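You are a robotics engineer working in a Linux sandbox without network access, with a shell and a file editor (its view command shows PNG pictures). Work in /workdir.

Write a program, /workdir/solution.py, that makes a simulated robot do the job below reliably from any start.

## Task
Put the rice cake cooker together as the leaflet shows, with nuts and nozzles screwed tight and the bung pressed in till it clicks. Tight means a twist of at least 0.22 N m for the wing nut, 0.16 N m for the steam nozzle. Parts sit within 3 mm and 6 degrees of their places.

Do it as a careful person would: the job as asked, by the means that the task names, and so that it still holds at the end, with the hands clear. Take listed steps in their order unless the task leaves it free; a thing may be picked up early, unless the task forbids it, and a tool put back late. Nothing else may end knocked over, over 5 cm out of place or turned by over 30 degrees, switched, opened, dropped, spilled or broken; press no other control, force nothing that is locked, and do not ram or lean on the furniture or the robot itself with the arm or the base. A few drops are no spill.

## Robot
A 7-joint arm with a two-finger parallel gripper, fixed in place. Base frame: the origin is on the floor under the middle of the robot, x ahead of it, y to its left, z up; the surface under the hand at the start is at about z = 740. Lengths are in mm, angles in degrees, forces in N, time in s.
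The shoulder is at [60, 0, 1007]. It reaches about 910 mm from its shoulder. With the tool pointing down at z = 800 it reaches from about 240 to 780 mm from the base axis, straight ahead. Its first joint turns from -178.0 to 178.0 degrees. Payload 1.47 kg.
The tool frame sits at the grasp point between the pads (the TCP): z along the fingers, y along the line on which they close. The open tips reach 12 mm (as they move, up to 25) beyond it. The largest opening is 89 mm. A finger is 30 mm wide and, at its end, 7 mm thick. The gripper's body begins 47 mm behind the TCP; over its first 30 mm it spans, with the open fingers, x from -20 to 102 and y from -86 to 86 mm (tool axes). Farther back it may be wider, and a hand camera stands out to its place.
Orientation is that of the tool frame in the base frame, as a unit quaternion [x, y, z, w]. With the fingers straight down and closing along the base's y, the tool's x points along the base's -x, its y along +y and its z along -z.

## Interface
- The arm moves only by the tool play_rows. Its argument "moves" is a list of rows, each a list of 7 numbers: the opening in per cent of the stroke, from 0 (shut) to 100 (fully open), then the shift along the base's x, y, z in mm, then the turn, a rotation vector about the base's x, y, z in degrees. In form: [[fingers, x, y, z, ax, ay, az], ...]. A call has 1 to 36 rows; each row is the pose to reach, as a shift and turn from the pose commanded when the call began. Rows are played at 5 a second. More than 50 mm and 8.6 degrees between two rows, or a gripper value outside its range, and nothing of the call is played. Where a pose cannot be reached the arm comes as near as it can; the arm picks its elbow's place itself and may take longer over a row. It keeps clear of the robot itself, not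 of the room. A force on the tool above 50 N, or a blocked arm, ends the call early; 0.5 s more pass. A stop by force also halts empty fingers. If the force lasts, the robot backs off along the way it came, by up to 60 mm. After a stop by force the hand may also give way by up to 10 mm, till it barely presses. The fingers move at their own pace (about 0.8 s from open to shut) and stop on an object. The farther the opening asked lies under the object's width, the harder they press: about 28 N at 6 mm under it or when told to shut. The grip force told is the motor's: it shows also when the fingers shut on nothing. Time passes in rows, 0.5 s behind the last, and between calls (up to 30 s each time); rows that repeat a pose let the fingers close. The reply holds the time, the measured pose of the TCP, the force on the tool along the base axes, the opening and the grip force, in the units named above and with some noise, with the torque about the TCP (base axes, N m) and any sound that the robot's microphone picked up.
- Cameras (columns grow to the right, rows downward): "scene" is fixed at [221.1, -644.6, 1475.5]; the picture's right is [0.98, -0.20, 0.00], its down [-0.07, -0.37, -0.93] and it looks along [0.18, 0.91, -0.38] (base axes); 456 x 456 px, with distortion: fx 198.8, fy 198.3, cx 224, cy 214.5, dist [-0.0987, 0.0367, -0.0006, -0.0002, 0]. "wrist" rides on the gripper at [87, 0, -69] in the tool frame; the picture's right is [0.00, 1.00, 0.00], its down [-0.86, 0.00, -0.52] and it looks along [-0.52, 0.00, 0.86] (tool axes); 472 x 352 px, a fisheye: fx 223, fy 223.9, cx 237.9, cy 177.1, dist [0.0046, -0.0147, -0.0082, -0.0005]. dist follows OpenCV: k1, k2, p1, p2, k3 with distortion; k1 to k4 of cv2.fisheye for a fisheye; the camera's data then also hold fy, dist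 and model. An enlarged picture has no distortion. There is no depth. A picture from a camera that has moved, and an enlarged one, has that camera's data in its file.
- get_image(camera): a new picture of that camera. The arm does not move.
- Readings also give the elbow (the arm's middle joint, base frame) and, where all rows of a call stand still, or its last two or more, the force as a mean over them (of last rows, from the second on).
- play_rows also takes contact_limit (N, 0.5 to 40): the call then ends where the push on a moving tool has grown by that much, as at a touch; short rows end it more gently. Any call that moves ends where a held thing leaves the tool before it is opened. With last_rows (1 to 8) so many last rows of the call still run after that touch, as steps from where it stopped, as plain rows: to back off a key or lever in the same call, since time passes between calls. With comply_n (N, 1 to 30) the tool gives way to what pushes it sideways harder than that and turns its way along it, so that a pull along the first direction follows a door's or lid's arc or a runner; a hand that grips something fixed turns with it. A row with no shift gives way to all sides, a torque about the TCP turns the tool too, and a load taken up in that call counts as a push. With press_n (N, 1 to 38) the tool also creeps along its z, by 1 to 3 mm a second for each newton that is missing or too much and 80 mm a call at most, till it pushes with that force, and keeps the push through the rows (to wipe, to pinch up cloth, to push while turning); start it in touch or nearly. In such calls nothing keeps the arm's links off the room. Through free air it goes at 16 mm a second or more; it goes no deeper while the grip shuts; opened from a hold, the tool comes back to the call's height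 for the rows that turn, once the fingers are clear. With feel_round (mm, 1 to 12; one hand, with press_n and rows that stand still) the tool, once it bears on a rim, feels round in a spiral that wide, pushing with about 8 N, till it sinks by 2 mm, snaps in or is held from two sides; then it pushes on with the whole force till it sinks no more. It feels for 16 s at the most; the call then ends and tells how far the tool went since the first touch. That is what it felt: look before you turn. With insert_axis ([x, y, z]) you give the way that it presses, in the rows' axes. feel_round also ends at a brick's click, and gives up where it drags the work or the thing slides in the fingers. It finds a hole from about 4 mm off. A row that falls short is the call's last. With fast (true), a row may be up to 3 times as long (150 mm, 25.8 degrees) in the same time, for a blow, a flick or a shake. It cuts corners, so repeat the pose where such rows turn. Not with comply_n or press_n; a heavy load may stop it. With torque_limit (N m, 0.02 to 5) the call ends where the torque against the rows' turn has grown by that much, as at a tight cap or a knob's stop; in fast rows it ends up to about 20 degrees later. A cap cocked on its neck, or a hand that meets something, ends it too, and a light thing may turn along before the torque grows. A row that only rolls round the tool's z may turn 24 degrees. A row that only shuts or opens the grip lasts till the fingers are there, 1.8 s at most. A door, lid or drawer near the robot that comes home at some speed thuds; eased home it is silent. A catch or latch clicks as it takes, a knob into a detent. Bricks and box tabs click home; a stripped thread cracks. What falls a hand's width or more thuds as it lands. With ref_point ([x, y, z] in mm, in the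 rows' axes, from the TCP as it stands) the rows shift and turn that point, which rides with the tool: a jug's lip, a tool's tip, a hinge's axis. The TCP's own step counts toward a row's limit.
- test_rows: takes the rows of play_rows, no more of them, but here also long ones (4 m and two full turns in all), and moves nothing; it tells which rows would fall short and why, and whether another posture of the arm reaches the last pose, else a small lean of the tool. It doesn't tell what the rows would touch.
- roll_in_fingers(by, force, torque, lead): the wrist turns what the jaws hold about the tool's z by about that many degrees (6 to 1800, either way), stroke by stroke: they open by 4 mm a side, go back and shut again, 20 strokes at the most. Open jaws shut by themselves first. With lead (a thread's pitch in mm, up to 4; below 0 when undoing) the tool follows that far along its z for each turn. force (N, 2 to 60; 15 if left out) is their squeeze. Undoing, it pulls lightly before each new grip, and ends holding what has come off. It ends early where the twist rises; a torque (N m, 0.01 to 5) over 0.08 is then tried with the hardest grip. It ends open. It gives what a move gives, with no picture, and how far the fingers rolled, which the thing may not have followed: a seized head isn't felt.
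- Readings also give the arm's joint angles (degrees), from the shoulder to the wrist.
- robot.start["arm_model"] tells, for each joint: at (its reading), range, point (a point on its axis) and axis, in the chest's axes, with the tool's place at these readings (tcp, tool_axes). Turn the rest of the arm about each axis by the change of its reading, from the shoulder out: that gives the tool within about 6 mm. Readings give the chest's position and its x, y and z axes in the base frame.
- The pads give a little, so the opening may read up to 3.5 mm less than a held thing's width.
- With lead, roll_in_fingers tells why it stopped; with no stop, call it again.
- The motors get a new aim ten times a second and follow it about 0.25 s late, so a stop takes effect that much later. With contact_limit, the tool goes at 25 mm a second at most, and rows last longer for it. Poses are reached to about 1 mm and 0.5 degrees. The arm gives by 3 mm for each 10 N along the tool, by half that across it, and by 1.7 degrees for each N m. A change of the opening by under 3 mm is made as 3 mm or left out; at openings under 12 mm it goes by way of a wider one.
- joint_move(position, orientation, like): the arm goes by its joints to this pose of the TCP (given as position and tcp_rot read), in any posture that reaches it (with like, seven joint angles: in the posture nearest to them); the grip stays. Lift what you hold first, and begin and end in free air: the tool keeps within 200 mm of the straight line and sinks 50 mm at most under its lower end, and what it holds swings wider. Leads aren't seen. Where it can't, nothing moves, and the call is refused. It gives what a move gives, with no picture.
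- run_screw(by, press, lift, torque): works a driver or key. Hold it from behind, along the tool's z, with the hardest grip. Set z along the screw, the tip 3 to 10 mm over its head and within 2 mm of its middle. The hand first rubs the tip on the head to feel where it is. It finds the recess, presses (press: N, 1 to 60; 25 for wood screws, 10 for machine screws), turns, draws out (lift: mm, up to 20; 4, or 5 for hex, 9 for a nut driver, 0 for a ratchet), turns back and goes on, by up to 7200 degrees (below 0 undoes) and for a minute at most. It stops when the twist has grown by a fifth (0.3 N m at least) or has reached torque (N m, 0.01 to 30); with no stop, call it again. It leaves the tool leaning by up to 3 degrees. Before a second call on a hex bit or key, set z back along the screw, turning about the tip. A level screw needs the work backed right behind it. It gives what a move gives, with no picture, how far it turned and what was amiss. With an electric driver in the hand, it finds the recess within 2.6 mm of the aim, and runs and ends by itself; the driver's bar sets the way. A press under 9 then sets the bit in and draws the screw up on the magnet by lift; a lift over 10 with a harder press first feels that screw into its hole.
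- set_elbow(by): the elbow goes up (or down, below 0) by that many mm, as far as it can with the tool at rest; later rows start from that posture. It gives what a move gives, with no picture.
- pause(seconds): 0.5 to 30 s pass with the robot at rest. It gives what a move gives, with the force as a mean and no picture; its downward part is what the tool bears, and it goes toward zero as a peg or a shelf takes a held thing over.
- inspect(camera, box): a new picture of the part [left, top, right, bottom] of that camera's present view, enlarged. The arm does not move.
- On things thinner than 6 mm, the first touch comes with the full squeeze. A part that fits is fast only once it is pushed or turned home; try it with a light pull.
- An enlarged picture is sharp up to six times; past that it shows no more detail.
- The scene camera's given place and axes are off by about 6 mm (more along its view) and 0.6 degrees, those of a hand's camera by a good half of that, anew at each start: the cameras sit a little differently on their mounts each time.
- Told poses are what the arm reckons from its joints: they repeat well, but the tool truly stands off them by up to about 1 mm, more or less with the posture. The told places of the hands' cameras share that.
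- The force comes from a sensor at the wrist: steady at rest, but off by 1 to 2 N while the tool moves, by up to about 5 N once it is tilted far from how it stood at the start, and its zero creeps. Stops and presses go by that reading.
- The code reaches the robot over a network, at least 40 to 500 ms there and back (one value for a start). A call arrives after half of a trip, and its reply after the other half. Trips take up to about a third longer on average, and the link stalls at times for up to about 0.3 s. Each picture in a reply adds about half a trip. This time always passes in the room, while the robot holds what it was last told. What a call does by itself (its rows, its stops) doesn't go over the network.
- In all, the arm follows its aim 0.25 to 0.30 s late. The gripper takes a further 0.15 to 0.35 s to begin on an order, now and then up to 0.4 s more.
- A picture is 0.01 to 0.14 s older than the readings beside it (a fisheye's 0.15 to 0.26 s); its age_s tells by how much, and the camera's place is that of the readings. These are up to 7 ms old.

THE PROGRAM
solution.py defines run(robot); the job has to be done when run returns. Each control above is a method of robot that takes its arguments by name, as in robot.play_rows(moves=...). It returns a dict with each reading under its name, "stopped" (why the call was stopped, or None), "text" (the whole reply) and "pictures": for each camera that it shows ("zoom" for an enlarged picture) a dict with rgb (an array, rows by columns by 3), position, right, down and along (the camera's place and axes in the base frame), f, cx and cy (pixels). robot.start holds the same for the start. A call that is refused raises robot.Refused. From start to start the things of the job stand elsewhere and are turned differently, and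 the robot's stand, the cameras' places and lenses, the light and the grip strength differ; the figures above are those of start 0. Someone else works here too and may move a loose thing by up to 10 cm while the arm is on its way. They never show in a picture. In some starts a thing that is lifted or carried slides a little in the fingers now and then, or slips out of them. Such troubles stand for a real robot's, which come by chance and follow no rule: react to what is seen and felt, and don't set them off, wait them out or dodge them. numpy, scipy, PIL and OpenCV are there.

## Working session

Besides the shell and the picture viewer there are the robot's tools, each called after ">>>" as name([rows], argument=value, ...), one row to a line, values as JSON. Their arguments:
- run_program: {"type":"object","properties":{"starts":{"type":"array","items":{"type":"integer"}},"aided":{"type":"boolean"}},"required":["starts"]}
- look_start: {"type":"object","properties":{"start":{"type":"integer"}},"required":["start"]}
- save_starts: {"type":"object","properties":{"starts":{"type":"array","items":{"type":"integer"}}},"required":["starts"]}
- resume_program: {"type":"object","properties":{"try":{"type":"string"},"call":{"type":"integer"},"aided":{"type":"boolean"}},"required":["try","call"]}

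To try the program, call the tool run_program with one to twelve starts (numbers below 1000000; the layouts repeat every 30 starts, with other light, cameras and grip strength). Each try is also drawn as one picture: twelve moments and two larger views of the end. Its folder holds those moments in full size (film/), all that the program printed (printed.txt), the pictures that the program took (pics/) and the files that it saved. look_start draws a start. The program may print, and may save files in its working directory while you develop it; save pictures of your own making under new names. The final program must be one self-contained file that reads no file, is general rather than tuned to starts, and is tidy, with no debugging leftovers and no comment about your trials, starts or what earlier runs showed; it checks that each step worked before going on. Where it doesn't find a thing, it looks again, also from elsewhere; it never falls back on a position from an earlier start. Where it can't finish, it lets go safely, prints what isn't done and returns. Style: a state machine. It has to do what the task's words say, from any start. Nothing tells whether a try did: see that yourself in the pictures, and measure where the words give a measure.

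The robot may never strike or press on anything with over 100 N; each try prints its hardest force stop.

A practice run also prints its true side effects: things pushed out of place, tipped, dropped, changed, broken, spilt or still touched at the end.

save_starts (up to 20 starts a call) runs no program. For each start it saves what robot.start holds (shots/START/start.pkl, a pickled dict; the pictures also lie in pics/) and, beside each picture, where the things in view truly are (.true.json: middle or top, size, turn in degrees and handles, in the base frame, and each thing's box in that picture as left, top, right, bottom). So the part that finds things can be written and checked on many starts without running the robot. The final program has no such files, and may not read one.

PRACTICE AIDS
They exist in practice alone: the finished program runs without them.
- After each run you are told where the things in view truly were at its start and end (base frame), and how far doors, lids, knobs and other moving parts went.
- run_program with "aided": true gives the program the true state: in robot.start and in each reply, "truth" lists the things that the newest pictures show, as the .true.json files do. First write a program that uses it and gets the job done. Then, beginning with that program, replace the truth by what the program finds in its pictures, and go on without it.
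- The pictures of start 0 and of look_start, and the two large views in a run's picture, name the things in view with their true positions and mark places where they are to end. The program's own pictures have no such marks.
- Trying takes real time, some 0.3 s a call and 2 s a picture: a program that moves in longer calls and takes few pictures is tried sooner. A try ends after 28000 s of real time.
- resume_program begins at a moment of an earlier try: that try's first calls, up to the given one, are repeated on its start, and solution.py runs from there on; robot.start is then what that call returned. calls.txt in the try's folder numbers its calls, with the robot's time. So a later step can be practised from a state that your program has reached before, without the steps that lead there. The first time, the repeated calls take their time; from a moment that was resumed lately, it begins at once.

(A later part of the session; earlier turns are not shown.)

```bash
cd /workdir; cat dev/build.sh dev/spy.py dev/j1.py dev/x4.py; cat tmp/lib.py tmp/r1.py tmp/lg.sh tmp/pv.py tmp/dr.py; nproc
```

```text
#!/bin/bash
# build.sh final | build.sh 'STOP expr' 'RESUME expr'
cd /workdir
cat src/a_geom.py src/b_parts.py src/c_vision.py src/d_arm.py src/e_plan.py src/f_job.py > solution.py
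[ "$1" = final ] && exit
names=$(python3 - <<'P'
import re
s=open('/workdir/src/f_job.py').read().split('# ---- states',1)[1]
print(re.findall(r'    def (\w+)\(self\):',s))
P
)
printf '\nSTATE_NAMES=%s\nSTOP=lambda job,name: %s\nRESUME=%s\n' "$names" "${1:-False}" "${2:-None}" >> solution.py
cat dev/spy.py >> solution.py
[ -n "$3" ] && cat "$3" >> solution.py
python3 -m py_compile solution.py


# ================= dev harness
import pickle, time, traceback, os, builtins
LOG=[]; OUT=open('log.txt','w')
def say(*a): print(*a,file=OUT,flush=True)
def r1(v,n=1): return np.round(np.asarray(v,float),n).tolist()
NAMES={'cooker drum':DRUM,'splash plate':PLATE,'sealing ring':RING,'cooker lid':LID,'bamboo tube':TUBE,'wing nut':NUT,'steam nozzle':NOZZLE,'filler bung':BUNG}
KINDS={k.name:k for k in NAMES.values()}
CALLS=[0]; CAP=1700
class Spy:
    def __init__(s,robot): s.r=robot; s.start=robot.start; s.Refused=robot.Refused; s.n=0; s.truth=[]; s.t=0
    def __getattr__(s,name):
        def call(**kw):
            s.n+=1; CALLS[0]+=1
            if CALLS[0]>CAP: raise Stop()
            try: r=getattr(s.r,name)(**kw)
            except s.r.Refused as e:
                say(f'  #{s.n} {name} REFUSED {e} {kw if name=="joint_move" else ""}'); s.n-=1; raise
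            k={a:b for a,b in r.items() if a!='pictures'}
            k['pictures']={c:{**p,'rgb':cv2.imencode('.png',p['rgb'])[1]} for c,p in r.get('pictures',{}).items()}
            LOG.append((name,kw,k))
            if r.get('truth'): s.truth=r['truth']
            if 'position' in r and (name!='pause'):
                s.t=r['time']; o={a:b for a,b in kw.items() if a not in('moves','position','orientation','like')}
                extra={a:b for a,b in r.items() if not a.startswith('stopped') and a not in('text','time','position','tcp_rot','gripper_width','grip_force','contact_force','mean force','moment','joint angles','truth','pictures','elbow','chest position','chest axes','stopped','arm_model',"joints allow a turn about the tool's z of")}
                say(f"  #{s.n} t{r['time']} {name[:4]} {len(kw.get('moves',[])) or ''} {r1(kw['moves'][-1]) if 'moves' in kw else ''} {o or ''} p{r['position']} w{r['gripper_width']} F{r.get('mean force') or r['contact_force']} M{r['moment'][2]} q{[round(x) for x in r['joint angles']]} {(r['stopped'] or '').split(';')[0]} {extra or ''}")
            return r
        return call
def terr(t):
    c=t.middle if t.kind is not DRUM else apply(t.pose,[-3.2,0,60])
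    U=[u for u in SPY.truth if NAMES.get(u['name']) is t.kind]
    if not U: return 'no truth'
    u=min(U,key=lambda u:np.linalg.norm(c-u['centre']))
    return f"err{r1(c-u['centre'])} yaw{round(wrap(t.yaw-u['yaw']+(90 if t.kind is NUT else 0),t.kind.period),1) if t.kind.period else ''} tilt {t.tilt:.0f}/{u['tilt']}"
_fit=fit_edges; QUIET=[]; _fh=fit_held
def fit_held(picture,thing):
    QUIET.append(1); r=_fh(picture,thing); QUIET.pop(); g=picture.tool@shift(Z*18); m=inverse(g)@r[1].pose@inverse(thing.pose)@g
    say(f"    HELD #{SPY.n} {thing.kind.name} share {r[0]:.2f} slid {r1(m[:3,3])} {r1(rotation_between(np.eye(4),m))} before {terr(thing)} after {terr(r[1])}")
    return r
def fit_edges(pictures,things,others,spreads,*a,**k):
    if QUIET: return _fit(pictures,things,others,spreads,*a,**k)
    before=things[0].pose; m=things[0].middle; b=terr(things[0]); r=_fit(pictures,things,others,spreads,*a,**k)
    say(f"    FIT #{SPY.n} {things[0].kind.name}x{len(things)} {len(pictures)}pic spr{spreads[2]} share {r[0]:.2f} hits {r[1]} moved {r1(things[0].middle-m)} {r1(rotation_between(before,things[0].pose))} before {b} after {terr(things[0])}"+(f' mount {r1(pictures[0].lens.mount,2)}' if k.get('calibrate') else ''))
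    return r
_rec=recognise; _fs=fit_seated; _fl=find_loose
def recognise(pictures,guess,reach,others):
    QUIET.append(1); r=_rec(pictures,guess,reach,others); QUIET.pop()
    say(f"    REC #{SPY.n} {guess.kind.name} {r[0]:.2f} moved {r1(r[1].middle-guess.middle)} {wrap(r[1].yaw-guess.yaw):.0f} {terr(r[1])}")
    return r
def fit_seated(pictures,thing,others):
    QUIET.append(1); r=_fs(pictures,thing,others); QUIET.pop()
    say(f"    SEATED #{SPY.n} {thing.kind.name} {r[0]:.2f} off {r1(r[1].middle-thing.middle)} tilt {r[1].tilt:.1f} nominal {terr(thing)}")
    return r
def find_loose(*a):
    r=_fl(*a)
    say(f"    LOOSE #{SPY.n}",*[f"{t.kind.name[-4:]}{r1(t.middle[:2],0)}t{t.tilt:.0f}" for t in r[0]],'| doubt',*[f"{t.kind.name[-4:]}{r1(t.middle[:2],0)}" for t in r[1]])
    return r
def dump(job):
    sc=job.scene; T=lambda t:None if t is None else (t.kind.name,t.pose)
    p=job.plan; every=sc.things()
    return dict(aim=job.arm.aim,mount=job.arm.lens.mount,asked=job.arm.asked,held_width=job.arm.held_width,top=sc.top,leaflet=None if sc.leaflet is None else sc.leaflet.pose,
        drum=T(sc.drum),loose=[T(t) for t in sc.loose],seats=[(T(s.thing),{a:b for a,b in vars(s).items() if a not in('kind','thing','place')}) for s in sc.seats],
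        seat=None if job.seat is None else sc.seats.index(job.seat),held=job.held is not None,
        plan=None if p is None or p.thing not in every else (every.index(p.thing),{**vars(p.grasp),'kind':p.grasp.kind.name},p.spin,p.goal,p.rest),
        way_out=job.way_out,askew=job.askew,simple={a:b for a,b in vars(job).items() if isinstance(b,(int,float,bool))})
def restore(job,d):
    sc=job.scene; T=lambda t:None if t is None else Thing(KINDS[t[0]],t[1])
    job.arm.lens.mount=d['mount']; job.arm.asked=d['asked']; job.arm.held_width=d['held_width']; sc.top=d['top']; sc.leaflet=None if d['leaflet'] is None else Leaflet(d['leaflet'])
    sc.drum=T(d['drum']); sc.loose=[T(t) for t in d['loose']]
    for s,(t,v) in zip(sc.seats,d['seats']): s.thing=T(t); vars(s).update(v)
    job.seat=None if d['seat'] is None else sc.seats[d['seat']]
    if d['plan']:
        i,g,spin,goal,rest=d['plan']; G=Grasp.__new__(Grasp); vars(G).update(g); G.kind=KINDS[g['kind']]
        job.plan=Plan(sc.things()[i],G,spin,goal,rest)
    job.held=job.plan.thing if d['held'] else None
    vars(job).update(d['simple']); job.way_out=d.get('way_out',[]); job.askew=d.get('askew')
STATES={}
class Stop(BaseException): pass
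def watch(name):
    f=getattr(Job,name)
    @functools.wraps(f)
    def g(self):
        if DEPTH: return f(self)
        STATES[SPY.n]=(name,pickle.dumps(dump(self)))
        p=self.plan
        say(f"== #{SPY.n} t{SPY.t} {name} seat {self.seat and self.seat.kind.name} "+(f"{p.thing.kind.name} tilt {p.thing.tilt:.0f} at {r1(p.thing.middle,0)} r{flat(p.thing.middle-SHOULDER):.0f} lean {angle_between((p.thing.pose@p.grasp.on_part)[:3,2],-Z):.0f} "+('seat' if p.goal is None else f'to {r1(p.rest[:3,3],0)}') if name=='pick' else ''))
        if STOP(self,name): raise Stop()
        DEPTH.append(1)
        try: return f(self)
        except Trouble as e: say('!! TROUBLE',name,e); raise
        finally: DEPTH.pop()
    setattr(Job,name,g)
DEPTH=[]
_fo=Job.foot_height
def _foot(self):
    h=_fo(self); say(f'    FOOT #{SPY.n} {self.seat.kind.name} {h:.1f}'); return h
Job.foot_height=_foot
for _n in STATE_NAMES: watch(_n)
def run(robot):
    global SPY
    SPY=Spy(robot); first=robot.start; state='survey'
    try:
        if RESUME:
            old=pickle.load(open(f'/workdir/runs/{RESUME[0]}/log.pkl','rb')); first=old['start']; SPY.start=first
            job=Job(SPY); state,d=old['states'][RESUME[1]]; d0=pickle.loads(d); restore(job,d0); SPY.n=RESUME[1]
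            job.arm.aim=d0['aim']; job.arm.read(robot.start if 'position' in robot.start else [r for _,_,r in old['log'][:RESUME[1]-old['n0']] if 'position' in r][-1])
            state=RESUME[2] if len(RESUME)>2 else state
        else: job=Job(SPY)
        job.run(getattr(job,state))
    except Stop: pass
    except Exception: say(traceback.format_exc()); print(traceback.format_exc()[-600:])
    pickle.dump(dict(log=LOG,states=STATES,start=first,n0=RESUME[1] if RESUME else 0),open('log.pkl','wb'))

# juggle test
RNG=np.random.default_rng(int(time.time()*1000)%100000)
ORDER=[NUT,NOZZLE,NUT,BUNG,TUBE,NUT,NOZZLE,BUNG,NUT,TUBE]; DROPS=[]
def pull_needed(scene): return 0*Z
def seat_spin(*a): return 0
Scene.next_seat=lambda s: next(q for q in s.seats if q.kind is ORDER[len(DROPS)]) if len(DROPS)<len(ORDER) else None
_plans=plans
def plans(scene,seat):
    lying=any(t.kind is seat.kind and t.tilt>45 for t in scene.loose) and MARK[0]
    for p in _plans(scene,seat):
        if not(lying and p.thing.kind is seat.kind and p.thing.tilt<45): yield p
MARK=[True]
_fc=Job.find_cooker
Job.find_cooker=lambda s,p: None if s.calibrated else _fc(s,p)
def drop(self):
    t=self.held; spots=free_spots(self.scene,t,self.scene.room([t])); spot=spots[0]
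    h=RNG.uniform(50,150); lean=RNG.uniform(15,55); side=azimuth_of(spot)
    g=tool_pose(spot+Z*(h+t.kind.radius*1.5),side+RNG.uniform(-60,60),lean,side)
    self.travel(g); self.arm.open(70); self.held=None; self.arm.read(SPY.pause(seconds=2))
    say(f'DROP {t.kind.name} at {r1(spot,0)} h{h:.0f} lean{lean:.0f}'); DROPS.append(1); self.troubles=self.plans=0
    return self.survey
Job.carry=drop
def give_up(self):
    say('GIVE UP'); DROPS.append(1); self.troubles=self.plans=0
    return self.recover
Job.give_up=give_up
MOST_TROUBLES=3; MOST_PLANS=14

def _insert(self):
    arm=self.arm
    _,near,tool=seat_way(self.scene,self.seat,self.plan.grasp,self.plan.spin)
    def nut():
        arm.robot.get_image(camera='wrist')
        U={n:[u for u in SPY.truth if u['name']==n] for n in('wing nut','cooker drum')}
        u=min(U['wing nut'],key=lambda u:np.linalg.norm(np.subtract(u['centre'],place_of(arm.pose))))
        return u['centre'],u['tilt'],U['cooker drum'][0]['centre'][:2],U['cooker drum'][0]['yaw']
    for name,opt in (('both',dict(press_n=4,comply_n=1.5)),('press',dict(press_n=4))):
        for off in ((0,0),(1.5,0),(0,1.5),(-1.5,0),(0,-1.5),(2.5,0),(0,2.5),(-2.5,0),(0,-2.5)):
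            o=shift([*off,0])
            arm.move(o@shift(Z*4)@near)
            arm.feel(o@shift(Z*3)@tool,force=3,pace=2); h=self.foot_height()
            try: arm.screw(place_of(arm.aim@inverse(self.plan.grasp.on_part)),180,1.25,torque_limit=0.1,**opt)
            except arm.robot.Refused as e: say('RES refused',e); arm.screw(place_of(arm.aim),180,1.25,**opt)
            F=arm.force.copy(); p=place_of(arm.pose); tilt=angle_between(arm.pose[:3,2],-Z); on=arm.aim
            took=arm.feel(shift(Z*4)@on,force=2.5,pace=0.4)
            say('RES',name,off,'foot %.1f'%h,'took',took,'F',r1(F),'p',r1(p),'tilt %.1f'%tilt,nut())
            if took:
                arm.move(on); arm.screw(place_of(arm.aim),-180,1.25,comply_n=2); back=0
                while arm.feel(shift(Z*6)@arm.aim,force=2.5,pace=0.4):
                    if back>=75: say('RES stuck'); raise Stop()
                    arm.screw(place_of(arm.aim),-25,1.25); back+=25
                if back: arm.screw(place_of(arm.aim),back,0)
            else:
                arm.move(shift(Z*6)@arm.aim); arm.screw(place_of(arm.aim),-170,0)
            arm.move(shift(Z*45)@near)
            self.fit_cooker([arm.picture(circle(apply(self.scene.drum.pose,Z*110),125,16))],(4,2.5,1.5,1))
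            _,near,tool=seat_way(self.scene,self.seat,self.plan.grasp,self.plan.spin)
    raise Stop()
Job.insert=_insert
import sys,pickle,cv2,numpy as np
sys.path.insert(0,'/workdir/tmp')
from ld import grid
exec(''.join(open(f'/workdir/src/{n}.py').read() for n in 'a_geom b_parts c_vision d_arm e_plan f_job'.split()))
def L(run): return pickle.load(open(f'/workdir/runs/{run}/log.pkl','rb'))
def shot(d,n):
    p=dict(list(d['log'][n-1-d['n0']][2]['pictures'].values())[-1]); p['rgb']=cv2.imdecode(p['rgb'],1); return p
def reading(d,n):
    return [r for _,_,r in d['log'][:n-d['n0']] if 'position' in r][-1]
def pose_of(r):
    p=shift(r['position']); p[:3,:3]=Rotation.from_quat(r['tcp_rot']).as_matrix(); return p
exec(open('/workdir/tmp/lib.py').read())
import re,time
NAMES={'cooker drum':DRUM,'splash plate':PLATE,'sealing ring':RING,'cooker lid':LID,'bamboo tube':TUBE,'wing nut':NUT,'steam nozzle':NOZZLE,'filler bung':BUNG}
KINDS={k.name:k for k in NAMES.values()}
def scene_at(d,n):
    k=max(m for m in d['states'] if m<n); name,s=d['states'][k]; s=pickle.loads(s)
    sc=Scene(Kinematics(d['start'])); T=lambda t:None if t is None else Thing(KINDS[t[0]],t[1])
    sc.top=s['top']; sc.leaflet=None if s['leaflet'] is None else Leaflet(s['leaflet']); sc.drum=T(s['drum']); sc.loose=[T(t) for t in s['loose']]
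    for q,(t,v) in zip(sc.seats,s['seats']): q.thing=T(t); vars(q).update(v)
    lens=Lens(d['start']); lens.mount=s['mount']
    return name,s,sc,lens
def pic(d,n,lens): return Picture(shot(d,n),lens,reading(d,n)['gripper_width'])
def terr(t,truth):
    c=t.middle; U=[u for u in truth if NAMES.get(u['name']) is t.kind]
    if not U: return 'no truth'
    u=min(U,key=lambda u:np.linalg.norm(c-u['centre']))
    roll=np.degrees(np.arcsin(t.pose[2,1]))
    return f"err{np.round(c-u['centre'],1)} yaw {wrap(t.yaw-u['yaw']+(90 if t.kind is NUT else 0),t.kind.period or 360):.0f} tilt {t.tilt:.0f}/{u['tilt']} roll {roll:.0f}/{u['foot_top_z']}"
def overlay(p,things,size=300,col=(0,255,0)):
    im=p.rgb[...,::-1].copy()
    for t in things:
        try: e,_=visible_edges(p,[t],[])
        except Exception: continue
        for u in p.project(e[:,:3]): cv2.circle(im,tuple(np.int32(np.round(u))),1,col,-1)
    return cv2.resize(im,(size,size),interpolation=cv2.INTER_AREA)
if __name__=='__main__':
  ims=[]
  for run in sys.argv[1:]:
    d=L(run)
    for n,(nm,kw,r) in enumerate(d['log'],1+d['n0']):
        if nm!='inspect' or run=='033_start3' and n>440: continue
        name,s,sc,lens=scene_at(d,n)
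        if name!='pick': continue
        t=sc.things()[s['plan'][0]]
        if t.kind.radius>60: continue
        p=pic(d,n,lens); t0=time.time()
        share,seen=recognise([p],t,16,sc.backdrop([t]))
        print(run[4:],n,t.kind.name[-4:],'%.2f'%share,terr(seen,r['truth']),'%.1fs'%(time.time()-t0))
        if share<0.75: ims.append(overlay(p,[seen]))
  if ims: cv2.imwrite('/workdir/tmp/a.png',grid(ims[:15],5))
#!/bin/bash
# lg.sh run from to : compact log
awk -v a=$2 -v b=$3 '{ if (match($0,/#[0-9]+/)) n=substr($0,RSTART+1,RLENGTH-1)+0; if (n>=a && n<=b) print }' /workdir/runs/$1/log.txt | sed -E 's/ q\[[^]]*\]//; s/stopped in row ([0-9]+): the force on the tool changed by as much as was asked/TOUCH r\1/; s/\.0([],])/\1/g; s/-0([],])/0\1/g; s/, /,/g; s/.contact_limit.: /cl/; s/ +/ /g' | cut -c1-${4:-230}
import sys,pickle,cv2,numpy as np
sys.path.insert(0,'/workdir/tmp')
from ld import grid
# pv.py cols size run:n,n,n run:n ...
cols,size=int(sys.argv[1]),int(sys.argv[2]);ims=[]
for a in sys.argv[3:]:
    run,ns=a.split(':');d=pickle.load(open(f'/workdir/runs/{run}/log.pkl','rb'))
    for n in map(int,ns.split(',')):
        r=d['log'][n-1-d['n0']][2]
        p=list(r['pictures'].values())[-1]
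        im=cv2.imdecode(p['rgb'],1)[...,::-1]
        im=cv2.resize(im,(size,int(size*im.shape[0]/im.shape[1])),interpolation=cv2.INTER_AREA)
        cv2.putText(im,f'{run} #{n}',(3,14),0,0.45,(0,255,255),1);ims.append(im)
cv2.imwrite('/workdir/tmp/a.png',grid(ims,cols))
import sys,pickle,numpy as np
# drops: where the tool was and where the thing came to rest
for run in sys.argv[1:]:
    d=pickle.load(open(f'/workdir/runs/{run}/log.pkl','rb')); log=d['log']
    for n,(nm,kw,r) in enumerate(log):
        if 'left the tool' in (r.get('stopped') or ''):
            k=max(m for m in d['states'] if m<=n+d['n0']); name,s=d['states'][k]; s=pickle.loads(s)
            kind=s['plan'][1]['kind']; R=[x for _,_,x in log[:n] if 'position' in x]; prev=R[-1]
            g=max(i for i,(a,b,x) in enumerate(log[:n]) if a=='play_rows' and len(b['moves'])==2 and b['moves'][0][0]==0 and not any(b['moves'][1]))
            G=log[g][2]; way=sum(np.linalg.norm(np.subtract(a['position'],b['position'])) for a,b in zip(*(lambda Q:(Q,Q[1:]))([x for _,_,x in log[g:n+1] if 'position' in x])))
            seen=[]
            for _,_,x in log[n+1:n+30]:
                for u in x.get('truth',[]):
                    if kind.split()[-1] in u['name']:
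                        e=(*(int(c) for c in u['centre']),u['tilt'])
                        if e not in seen and np.hypot(u['centre'][0]-r['position'][0],u['centre'][1]-r['position'][1])<260: seen.append(e)
            print(run[9:],f'#{n+1+d["n0"]}',name,kind.split()[-1],'w',G['gripper_width'],'grip',np.int32(G['position']),'at',np.int32(r['position']),'since %.1fs %dmm'%(r['time']-G['time'],way),r['stopped'][11:17],len(kw.get('moves',[])),seen[:3])
2
```

```bash
cd /workdir; ls runs | tr '\n' ' '; echo; python3 tmp/dr.py $(ls runs | grep -E '^0(3[5-9]|4[0-3])') 2>&1 | cut -c1-220
```

```text
002_start0 003_start0 004_start0 005_start0 006_start0 007_start0 008_start0 009_start0 010_start0 011_start0 012_start0 013_start0 014_start0 015_start0 016_start0 017_start0 018_start0 019_start0 020_start0 021_start0 022_start0 023_start0 024_start0 025_start0 026_start0 027_start0 028_start0 028_start1 028_start2 028_start3 029_start10 029_start11 029_start12 029_start13 029_start14 029_start15 029_start4 029_start5 029_start6 029_start7 029_start8 029_start9 030_start16 030_start17 030_start18 030_start19 031_start18 032_start0 032_start1 032_start10 032_start11 032_start2 032_start3 032_start4 032_start5 032_start6 032_start7 032_start8 032_start9 033_start0 033_start1 033_start12 033_start18 033_start3 033_start5 034_start0 035_start0 035_start1 035_start12 035_start18 035_start3 035_start5 036_start2 036_start4 036_start6 036_start7 036_start8 036_start9 037_start0 038_start9 039_start30 039_start31 039_start32 039_start33 039_start34 039_start35 039_start36 039_start37 039_start38 039_start39 039_start40 039_start41 040_start39 041_start39 042_start39 043_start30 043_start39 043_start40 043_start42 043_start43 043_start44 043_start45 043_start46 043_start47 043_start48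 043_start49 043_start66 044_start39 045_start39 
0 #125 pick nozzle w 26.1 grip [452 283 769] at [443 269 854] since 2.9s 87mm row 4: 4 [(421, 254, 751, 102), (390, 335, 751, 101), (339, 382, 751, 102)]
0 #520 carry nozzle w 25.2 grip [702 161 768] at [531 396 986] since 5.7s 412mm ing le 0 [(421, 254, 751, 102), (759, 464, 751, 102), (498, 408, 891, 0)]
18 #49 carry plate w 20.1 grip [ 572 -216  838] at [ 571 -216  989] since 4.0s 151mm ing le 0 [(549, -222, 786, 0)]
18 #370 pick nut w 38.7 grip [556 237 764] at [557 237 838] since 2.3s 73mm row 4: 4 []
3 #213 pick nut w 4.0 grip [294 633 776] at [294 634 849] since 2.7s 73mm row 4: 4 [(294, 634, 751, 0)]
3 #371 carry nozzle w 26.0 grip [507 112 768] at [508 111 938] since 4.3s 169mm ing le 0 [(340, 259, 751, 101), (530, 29, 751, 102)]
5 #146 carry nut w 4.0 grip [-25 611 777] at [ 99 558 945] since 5.5s 281mm ing le 0 [(2, 705, 748, 90)]
5 #397 transfer nozzle w 42.0 grip [151 516 769] at [195 631 847] since 5.5s 189mm ing le 0 [(113, 472, 751, 101), (164, 576, 751, 102)]
Traceback (most recent call last):
  File "/workdir/tmp/dr.py", line 4, in <module>
    d=pickle.load(open(f'/workdir/runs/{run}/log.pkl','rb')); log=d['log']
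                  ~~~~^^^^^^^^^^^^^^^^^^^^^^^^^^^^^^^^^^^^^
FileNotFoundError: [Errno 2] No such file or directory: '/workdir/runs/036_start4/log.pkl'
```

```bash
cd /workdir; ls runs/043_start49
```

```text
calls.txt
film
film.png
log.pkl
log.txt
pics
printed.txt
solution.py
```

```bash
cd /workdir; python3 tmp/dr.py $(ls runs | grep -E '^0(39|43)') 2>&1 | cut -c1-220; ls runs/043_start49/film runs/043_start44/film; tmp/lg.sh 043_start49 120 200 200 | head -60
```

```text
31 #163 pick nut w 39.9 grip [335  38 768] at [ 464 -211  770] since 34.2s 538mm row 2: 2 [(471, -213, 748, 90)]
31 #224 transfer nut w 38.9 grip [ 463 -217  765] at [ 456 -202  765] since 12.1s 244mm row 10 12 [(440, -195, 751, 0)]
32 #122 transfer nut w 40.0 grip [610 191 767] at [622 237 823] since 4.3s 86mm row 10 20 [(612, 248, 748, 90)]
32 #242 transfer nut w 40.0 grip [ 97 511 767] at [507 291 859] since 10.5s 609mm row 17 20 [(660, 260, 747, 118)]
32 #461 carry nozzle w 25.9 grip [471 305 769] at [455 352 869] since 2.7s 117mm row 5: 19 [(500, 359, 751, 102)]
33 #364 transfer nozzle w 24.8 grip [343 246 767] at [607 220 851] since 7.9s 341mm row 5: 8 [(640, 138, 751, 102), (462, 388, 891, 0)]
33 #489 transfer nozzle w 25.2 grip [191 616 768] at [191 617 807] since 2.0s 38mm row 1: 15 [(194, 663, 751, 102)]
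34 #215 pick nut w 40.0 grip [289 -10 767] at [ 432 -102  772] since 29.8s 414mm row 2: 2 [(424, -106, 748, 90)]
38 #184 pick nut w 40.0 grip [ 44 477 767] at [281 569 770] since 30.3s 490mm row 2: 2 [(283, 561, 748, 90), (346, 339, 864, 0)]
38 #256 carry nut w 4.0 grip [-78 652 776] at [240 640 917] since 4.9s 369mm row 15 20 [(194, 653, 751, 0)]
40 #324 carry nut w 3.8 grip [-10 670 776] at [ 84 665 859] since 3.5s 140mm row 5: 20 [(79, 693, 751, 180)]
41 #125 transfer nut w 40.1 grip [475  95 767] at [647  30 794] since 6.2s 218mm row 1: 1 [(664, 36, 751, 0), (570, 108, 748, 90)]
41 #238 pick nut w 39.6 grip [568 111 764] at [658  89 770] since 31.7s 386mm row 2: 2 [(667, 92, 748, 90)]
41 #305 transfer nut w 38.9 grip [672  31 764] at [652  62 765] since 8.4s 103mm row 10 12 [(640, 62, 751, 0)]
30 #220 carry nut w 4.0 grip [564 139 776] at [536 207 849] since 2.5s 116mm row 4: 12 [(558, 160, 751, 0)]
30 #531 pick nozzle w 26.0 grip [337 472 768] at [337 472 867] since 2.8s 99mm row 4: 4 [(462, 441, 891, 0), (374, 428, 751, 102), (498, 406, 891, 0)]
30 #763 carry tube w 30.4 grip [ 98 599 844] at [195 595 942] since 2.8s 149mm row 6: 20 [(159, 604, 795, 0)]
40 #462 transfer nozzle w 24.8 grip [147 433 765] at [184 494 899] since 4.4s 156mm row 11 20 [(213, 531, 760, 0)]
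43 #324 pick nozzle w 25.9 grip [283 213 768] at [283 196 855] since 3.1s 89mm row 4: 4 [(297, 175, 751, 102), (225, 266, 751, 101), (335, 184, 751, 102)]
43 #449 transfer nozzle w 25.2 grip [523 205 768] at [545 184 816] since 3.1s 65mm row 5: 20 [(297, 175, 751, 102), (521, 223, 751, 102)]
44 #438 transfer nozzle w 41.1 grip [148 533 770] at [222 609 912] since 4.2s 184mm row 11 13 [(247, 545, 751, 102), (306, 371, 751, 101), (399, 487, 891, 0)]
44 #558 pick nozzle w 25.2 grip [316 355 769] at [316 355 804] since 1.2s 34mm row 2: 2 [(367, 526, 891, 0), (276, 348, 751, 102), (399, 487, 891, 0)]
44 #771 carry tube w 30.0 grip [ 12 719 847] at [ 278  627 1062] since 4.8s 367mm row 15 20 [(399, 485, 940, 0), (314, 546, 755, 90), (367, 524, 940, 0)]
45 #497 pick nozzle w 25.5 grip [494 352 769] at [494 352 804] since 1.2s 35mm row 2: 2 [(491, 151, 891, 0), (488, 101, 891, 0), (505, 346, 751, 102)]
46 #145 transfer nut w 40.0 grip [330 493 768] at [317 529 820] since 4.0s 124mm row 3: 6 [(247, 306, 748, 90), (352, 513, 751, 0)]
46 #449 transfer nozzle w 25.2 grip [327 221 769] at [546 157 801] since 7.5s 296mm row 20 20 [(614, 115, 751, 102), (415, 348, 891, 0), (616, 117, 751, 102)]
46 #637 carry bung w 26.0 grip [635 187 779] at [625 204 860] since 2.5s 84mm row 3: 20 [(643, 203, 753, 64)]
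46 #702 carry bung w 25.6 grip [634 186 779] at [594 251 884] since 3.0s 137mm row 6: 20 [(595, 226, 753, 90)]
46 #785 carry bung w 25.6 grip [616 149 779] at [599 202 848] since 2.5s 98mm row 4: 20 [(614, 162, 755, 0)]
47 #505 transfer bung w 25.6 grip [799 130 782] at [645 157 804] since 4.4s 199mm row 1: 12 [(643, 158, 755, 0), (643, 157, 787, 0)]
48 #130 transfer nut w 40.0 grip [271   5 766] at [ 417 -186  775] since 9.1s 337mm row 5: 12 [(404, -182, 748, 90), (404, -183, 748, 90), (404, -183, 780, 90)]
48 #222 transfer nut w 34.6 grip [257 111 768] at [274 181 816] since 2.7s 106mm row 4: 20 [(53, 125, 7, 118), (336, 72, 864, 0)]
49 #137 carry lid w 22.1 grip [284 803 781] at [410 537 972] since 5.1s 366mm row 16 20 [(385, 608, 814, 49)]
runs/043_start44/film:
00_0s.png
01_57s.png
02_96s.png
03_151s.png
04_242s.png
05_376s.png
06_517s.png
07_718s.png
08_909s.png
09_1148s.png
10_1351s.png
11_1663s.png

runs/043_start49/film:
00_0s.png
01_27s.png
02_72s.png
03_97s.png
04_130s.png
05_170s.png
06_239s.png
07_310s.png
08_385s.png
09_492s.png
10_684s.png
11_801s.png
 #120 t194.6 join p[391.5,502.3,973.1] w20.0 F[0,-0.3,0.1] M0.01 
 #123 t198.9 join p[435.6,470.4,972.8] w20.0 F[-0.1,-0.3,0.1] M0.0 
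 FIT #125 drumx3 2pic spr0 share 0.67 hits 400 moved [0.1,-0.3,0] [0,0,0] before err[-0.6,-0.5,0] yaw-0.6 tilt 0/0 after err[-0.6,-0.9,0] yaw-0.6 tilt 0/0
 SEATED #125 sealing ring 0.93 off [-0.1,-0.3,-0.3] tilt 0.6 nominal err[-0.3,-0.1,0] yaw tilt 0/0
== #125 t198.9 choose seat sealing ring 
== #125 t198.9 pick seat lid lid tilt 0 at [287,807,755] r838 lean 36 seat
 #126 t202.2 play 1 [45,0,0,0,0,0,0] p[435.7,470.3,972.9] w40.0 F[0.04,-0.13,0.17] M0.01 
 #127 t204.9 join p[286.6,768.6,850.7] w40.0 F[0.3,0.1,0.2] M0.04 
 REC #129 lid 0.91 moved [-2.2,2.5,0] -1 err[-2.2,-0.5,0] yaw-0.3 tilt 0/0
 #130 t207.5 play 3 [45,-1.9,34.9,-44.5,0,0,-1.3] p[284.5,803,805.8] w40.0 F[0.2,-0.3,0.1] M0.03 
 REC #132 lid 0.92 moved [-0.1,-0.1,0] -0 err[-2.3,-0.6,0] yaw-0.4 tilt 0/0
 #133 t209.7 play 1 [45,-0.1,-0.1,0,0,0,0] p[284.6,803.1,806.3] w40.0 F[0.2,0,0.5] M0.03 
 #134 t212.1 play 9 [45,0,0,-25.3,0,0,0] {cl3} p[284.3,803.1,781.1] w40.0 F[0.1,0,0.7] M0.03 
 #135 t213.8 play 2 [0,0,0,0,0,0,0] p[284.3,803.1,781.1] w22.1 F[0.19,-0.02,0.63] M-0.1 
 #136 t214.9 play 2 [0,0,0,32,0,0,0] p[284.2,803.1,812.5] w22.1 F[0.2,0.5,-3.1] M0.03 
== #136 t214.9 carry seat lid 
 #137 t218.9 play 20 [0,120.1,-336.6,132,0,0,1.8] p[410.2,537.1,972.6] w0.0 F[0.2,-0.2,0.5] M0.03 stopped in row 16: the held thing left the tool 
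!! TROUBLE carry the part slipped out of the fingers
== #137 t218.9 recover seat lid 
 #138 t220.3 play 1 [45,0,0,0,0,0,0] p[410,537.2,972.5] w40.0 F[0.15,-0.01,0.37] M0.02 
 #139 t221.6 play 3 [45,0,0,70,0,0,0] p[410.8,536.7,1042.6] w40.0 F[0.3,0.1,0.5] M0.04 
== #139 t221.6 survey seat lid 
 #140 t223.4 play 1 [100,0,0,0,0,0,0] p[410.5,536.4,1042.6] w88.3 F[0.1,-0.01,0.37] M0.01 
 #141 t225.4 join p[240.5,498.2,1126.1] w88.8 F[0,0.2,0.9] M0.0 
 #144 t228.9 join p[-76,512.3,1125.8] w88.8 F[-0.1,0,0.4] M0.0 
 #147 t233.1 join p[493.5,304.7,1126.4] w88.8 F[0.1,0.2,0.1] M-0.01 
 #150 t235.9 join p[589.6,-1,1126] w88.8 F[-0.2,-0.1,0.1] M0.01 
 #153 t238.6 join p[492.6,-304.1,1125.9] w88.8 F[0.1,0.1,0.3] M-0.01 
 #156 t243.3 play 1 [22.5,0,0,0,0,0,0] p[494.2,-304.4,1126.1] w20.5 F[-0.11,-0.03,0.14] M0.01 
 #157 t245.9 join p[600.1,89.6,1046.9] w20.5 F[-0.2,0.3,0.1] M-0.01 
 #158 t247.6 join p[381.3,441.4,970.9] w20.5 F[-0.1,0.3,0.5] M-0.01 
 #161 t252.0 join p[382.3,495.3,972.7] w20.5 F[0,-0.2,0.2] M0.01 
 #164 t257.1 join p[433.2,458.9,973.1] w20.5 F[0.1,-0.1,0.3] M0.01 
 #167 t263.5 join p[351.6,449.1,1015.4] w20.5 F[0.1,-0.1,0.3] M0.01 
 FIT #169 drumx3 6pic spr0 share 0.93 hits 1633 moved [-0.7,-0.2,0] [0,0,0.6] before err[-0.6,-0.9,0] yaw-0.6 tilt 0/0 after err[-1.3,-1.1,0] yaw-0.0 tilt 0/0
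 FIT #169 drumx3 6pic spr0 share 0.65 hits 1137 moved [-0.1,-0.1,0] [0,0,-0.1] before err[-1.3,-1.1,0] yaw-0.0 tilt 0/0 after err[-1.4,-1.2,0] yaw-0.1 tilt 0/0
== #169 t263.5 take_stock seat lid 
 LOOSE #169 tube[159,711]t0 tube[228,568]t0 tube[78,522]t0 zzle[312,356]t102 zzle[338,305]t102 zzle[92,609]t102 bung[686,268]t0 nut[183,630]t90 | doubt lid[254,264] nut[377,635] nut[462,575] nut[374,5
== #169 t263.5 look_closer seat lid 
 #170 t276.8 join p[287,308.1,1005.4] w20.5 F[0,0.2,0.3] M0.0 
 REC #172 lid 0.23 moved [-2.4,4,0] 0 err[-133.4,-340,-59] yaw-59.8 tilt 0/49
 #173 t279.9 join p[174.1,311.8,994.6] w20.5 F[0,0.1,0.1] M0.0 
 REC #175 lid 0.09 moved [-11.6,-1,0] -4 err[-142.6,-345,-59] yaw-63.7 tilt 0/49
 #176 t284.0 join p[378.3,638.2,832.4] w22.3 F[0,2.5,5.4] M0.0 
 REC #178 wing nut 0.27 moved [-26,-2.3,-2.8] -158 err[168,2.7,0.5] yaw10.5 tilt 88/90
 #179 t289.3 join p[353,633.4,862.5] w20.0 F[0.2,-0.1,0.3] M0.01 
 REC #181 wing nut 0.42 moved [24.9,-24.5,-2.4] -22 err[218.9,-19.5,0.8] yaw-34.4 tilt 89/90
 #182 t294.2 join p[480.5,600,940.3] w20.0 F[0.1,0.2,-0.3] M0.0 
 REC #184 wing nut 0.39 moved [-18.2,18.6,-2.4] -108 err[260.8,-36.4,0.8] yaw-40.0 tilt 88/90
 #185 t299.0 join p[407.3,601.1,932] w20.0 F[0.2,-0.1,0.4] M0.02 
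 REC #187 wing nut 0.24 moved [20.9,3.9,0] 20 err[299.9,-51.1,3.2] yaw87.7 tilt 180/90
 #188 t303.9 join p[389.2,592,935.8] w20.0 F[0.3,0.1,0.3] M0.01 
 REC #190 wing nut 0.52 moved [5.6,0.6,0] -4 err[196.6,-64.4,-0.7] yaw33.9 tilt 119/90
 #191 t308.7 join p[346.3,597.1,893] w20.0 F[-0.3,-0.1,0.2] M0.01 
 REC #193 wing nut 0.00 moved [0,0,0] 0 err[191,-65,-0.7] yaw38.0 tilt 119/90
 #194 t312.1 play 1 [100,0,0,0,0,0,0] p[346.2,597.1,892.7] w88.8 F[-0.13,-0.05,0.29] M0.01 
 #195 t314.4 join p[184.3,463.1,1125.7] w88.8 F[0,0,0.3] M0.01 
 #198 t317.1 join p[-64.8,462.9,1125.6] w88.8 F[0.2,0,0.6] M0.02 
```

```bash
cd /workdir; for r in runs/039_* runs/043_*; do echo -n "${r#runs/}: "; grep -E '^== .* start_thread' $r/log.txt | awk '{printf "%s ", $NF}'; echo; done | sed 's/nozzle/Z/g; s/nut/n/g'; grep -E 'RES|!!' runs/045_start39/log.txt | cut -c1-200; grep -n -E '^== .* (start_thread|run_nut|insert) seat wing' runs/043_start39/log.txt
```

```text
039_start30: n n n 
039_start31: n n Z Z Z 
039_start32: n n Z Z Z 
039_start33: n n Z Z Z 
039_start34: n n Z Z Z 
039_start35: n n Z Z Z 
039_start36: n n Z Z Z 
039_start37: n n n Z Z Z 
039_start38: n n Z Z Z 
039_start39: n n Z Z Z 
039_start40: 
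039_start41: n n Z Z Z 
043_start30: n n Z Z Z 
043_start39: n n n n n 
043_start40: n n Z Z Z Z 
043_start42: n n Z Z Z 
043_start43: n n n Z Z Z 
043_start44: n n Z Z Z 
043_start45: n n n Z Z Z 
043_start46: n n Z Z Z 
043_start47: n n Z Z Z 
043_start48: n 
043_start49: 
043_start66: n n Z Z Z 
RES both (0, 0) foot 7.5 took True F [0.5, -1.7, 3.3] p [243.4, 390.3, 896.2] tilt 1.7 ([241.0, 390.0, 871.0], 5, [310.0, 463.0], 138.0)
RES both (1.5, 0) foot 7.5 took True F [-0.9, -3.2, 4.5] p [244.3, 388.0, 896.3] tilt 0.7 ([240.0, 389.0, 872.0], 4, [309.0, 462.0], 138.0)
RES both (0, 1.5) foot 7.3 took False F [-0.6, -0.6, 5.8] p [240.6, 394.0, 896.3] tilt 0.7 ([237.0, 395.0, 872.0], 1, [276.0, 489.0], 164.0)
RES both (-1.5, 0) foot 7.2 took False F [-0.5, 0.8, 3.9] p [239.7, 393.1, 896.4] tilt 0.3 ([236.0, 394.0, 873.0], 1, [276.0, 489.0], 164.0)
RES both (0, -1.5) foot 7.4 took False F [1.1, 0.9, 4.7] p [239.5, 394.1, 896.2] tilt 0.8 ([235.0, 395.0, 872.0], 1, [276.0, 489.0], 164.0)
RES both (2.5, 0) foot 7.9 took True F [0.7, -4.5, 5.2] p [245.0, 394.2, 896.5] tilt 0.3 ([242.0, 395.0, 872.0], 5, [275.0, 489.0], 163.0)
RES both (0, 2.5) foot 7.3 took True F [1.1, -3.9, 5.4] p [243.3, 398.8, 896.3] tilt 1.0 ([241.0, 400.0, 871.0], 5, [275.0, 493.0], 162.0)
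RES stuck
142:== #147 t245.3 insert seat wing nut 
146:== #149 t249.6 start_thread seat wing nut 
150:== #152 t256.0 run_nut seat wing nut 
244:== #238 t436.1 insert seat wing nut 
248:== #240 t440.6 start_thread seat wing nut 
253:== #244 t449.3 insert seat wing nut 
257:== #246 t452.3 start_thread seat wing nut 
262:== #250 t461.1 insert seat wing nut 
266:== #252 t464.3 start_thread seat wing nut 
271:== #256 t473.0 insert seat wing nut 
275:== #258 t476.2 start_thread seat wing nut 
279:== #261 t482.0 run_nut seat wing nut 
311:== #302 t550.4 run_nut seat wing nut 
```

```bash
cd /workdir; grep -E 'HELD.*tube' runs/043_*/log.txt | sed -E 's/runs\/043_start//; s/\/log.txt: +HELD//; s/bamboo tube share//' | cut -c1-200; cat tmp/ed.py
```

```text
30 #713  0.90 slid [1.5, 0.4, -0.8] [0.4, -0.2, -0.0] before err[-0.5, 0.1, 0.0] yaw tilt 0/0 after err[0.4, -1.0, 0.8] yaw tilt 1/0
30 #740  0.91 slid [0.7, 0.5, -0.5] [0.5, -0.3, 0.0] before err[-0.1, 0.3, 0.0] yaw tilt 0/1 after err[-0.3, 0.9, 0.5] yaw tilt 1/1
30 #815  0.97 slid [1.3, 0.1, -0.2] [0.0, -0.3, -0.0] before err[-0.3, -0.5, 0.3] yaw tilt 0/0 after err[0.5, -1.4, 0.5] yaw tilt 0/0
40 #688  1.02 slid [2.7, -0.3, -2.2] [-0.3, -1.2, -0.0] before err[0.6, 0.1, -0.3] yaw tilt 0/0 after err[2.0, 1.6, 1.9] yaw tilt 1/0
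40 #715  0.89 slid [-1.7, 0.1, 1.7] [-0.1, 4.5, -0.0] before err[0.4, 0.4, 27.0] yaw tilt 0/1 after err[1.0, 0.9, 25.4] yaw tilt 4/1
40 #769  1.04 slid [2.4, -0.3, -2.1] [-0.3, -1.3, 0.0] before err[0.7, 1.1, -0.1] yaw tilt 0/0 after err[1.9, 2.4, 2.0] yaw tilt 1/0
40 #796  0.95 slid [2.6, -0.1, -2.0] [-0.2, -1.0, 0.0] before err[-0.4, -0.0, 0.1] yaw tilt 0/1 after err[1.2, 1.3, 2.1] yaw tilt 1/1
40 #801  0.78 slid [-1.7, -0.2, 1.5] [0.1, 1.4, -0.0] before err[1.9, 1.6, 5.7] yaw tilt 0/2 after err[1.1, 1.2, 4.2] yaw tilt 1/2
42 #618  1.04 slid [3.1, -0.3, -2.6] [-0.1, -1.0, -0.0] before err[-0.4, -0.1, 0.5] yaw tilt 0/0 after err[-0.2, 2.4, 3.1] yaw tilt 1/0
42 #646  1.03 slid [2.5, -0.4, -3.1] [-0.5, -1.0, 0.0] before err[-0.4, -0.4, 0.0] yaw tilt 0/0 after err[-0.1, 1.5, 3.1] yaw tilt 1/0
42 #675  1.01 slid [2.3, -0.6, -2.3] [0.1, -0.8, 0.0] before err[-0.4, 0.2, 0.2] yaw tilt 0/0 after err[-0.1, -1.7, 2.5] yaw tilt 1/0
43 #644  0.98 slid [1.5, -0.3, -1.0] [-0.5, -0.7, -0.0] before err[-0.1, -0.3, 0.0] yaw tilt 0/0 after err[-0.8, 0.6, 1.0] yaw tilt 1/0
43 #671  0.90 slid [2.5, -0.4, -2.2] [-0.1, -0.9, 0.0] before err[0.0, 0.3, 0.1] yaw tilt 0/0 after err[-1.4, 1.7, 2.3] yaw tilt 1/0
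43 #699  0.98 slid [1.3, -0.4, -1.0] [-0.4, -0.9, -0.0] before err[-0.1, 0.2, 0.0] yaw tilt 0/0 after err[-0.6, 0.8, 1.0] yaw tilt 1/0
44 #721  0.86 slid [1.2, -0.8, -2.0] [-0.4, -0.8, -0.0] before err[-1.4, 1.0, -0.6] yaw tilt 0/0 after err[-2.3, 1.1, 1.4] yaw tilt 1/0
44 #748  0.92 slid [1.3, -0.5, -0.6] [-0.8, -0.4, -0.0] before err[-0.4, -0.0, 0.6] yaw tilt 0/1 after err[-1.2, 0.7, 1.2] yaw tilt 1/1
45 #662  1.04 slid [2.2, 0.5, -2.3] [0.2, -1.1, 0.0] before err[-0.2, -0.4, 0.0] yaw tilt 0/0 after err[0.2, 1.2, 2.4] yaw tilt 1/0
45 #690  0.98 slid [1.4, 0.8, -1.9] [0.4, -0.5, -0.0] before err[0.3, -1.0, -0.1] yaw tilt 0/0 after err[0.9, 0.1, 1.8] yaw tilt 1/0
45 #720  1.00 slid [3.3, 0.7, -2.9] [-0.1, -0.9, 0.0] before err[0.0, -1.8, 0.1] yaw tilt 0/0 after err[0.8, 0.9, 3.0] yaw tilt 1/0
46 #876  1.02 slid [3.0, -0.5, -3.4] [-0.3, -0.7, -0.0] before err[0.2, -0.7, -0.5] yaw tilt 0/0 after err[-1.8, 1.0, 3.0] yaw tilt 1/0
46 #904  0.97 slid [3.3, -0.2, -2.6] [0.3, -0.7, -0.0] before err[0.6, -0.1, -0.2] yaw tilt 0/0 after err[-1.7, 1.8, 2.4] yaw tilt 1/0
46 #933  0.98 slid [2.8, 0.2, -2.8] [-0.1, -1.0, -0.0] before err[-0.1, -0.4, 0.5] yaw tilt 0/0 after err[1.2, -2.2, 3.3] yaw tilt 1/0
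47 #578  0.99 slid [0.3, -0.1, 0.8] [-0.3, 0.3, 0.0] before err[1.5, -0.5, 0.2] yaw tilt 0/0 after err[1.9, -0.4, -0.6] yaw tilt 0/0
47 #606  0.96 slid [0.7, -0.0, -0.9] [-0.1, -0.8, -0.0] before err[2.4, -0.3, -0.1] yaw tilt 0/0 after err[2.7, -0.2, 0.8] yaw tilt 1/0
47 #634  1.00 slid [0.1, -0.2, 0.2] [-0.2, 0.1, 0.0] before err[1.9, -0.0, -0.1] yaw tilt 0/0 after err[2.0, 0.2, -0.3] yaw tilt 0/0
66 #606  0.99 slid [2.2, 0.8, -1.8] [0.1, -0.8, 0.0] before err[0.2, 0.8, 0.4] yaw tilt 0/0 after err[2.0, 1.0, 2.2] yaw tilt 1/0
66 #634  1.01 slid [2.5, 0.1, -1.6] [0.1, -0.7, 0.0] before err[0.4, -0.7, 0.0] yaw tilt 0/0 after err[2.2, 0.3, 1.6] yaw tilt 1/0
66 #661  0.97 slid [2.2, 0.3, -1.8] [-0.2, -0.7, -0.0] before err[0.2, 0.7, 0.0] yaw tilt 0/0 after err[1.9, 1.2, 1.8] yaw tilt 1/0
def sub(f,a,b,n=1):
    f='/workdir/src/'+f+'.py'; s=open(f).read(); assert s.count(a)>=1,(f,a); open(f,'w').write(s.replace(a,b) if n==0 else s.replace(a,b,n))
def between(f,a,b,new):
    f='/workdir/src/'+f+'.py'; s=open(f).read(); i=s.index(a); j=s.index(b,i) if b else len(s); open(f,'w').write(s[:i]+new+s[j:])
```

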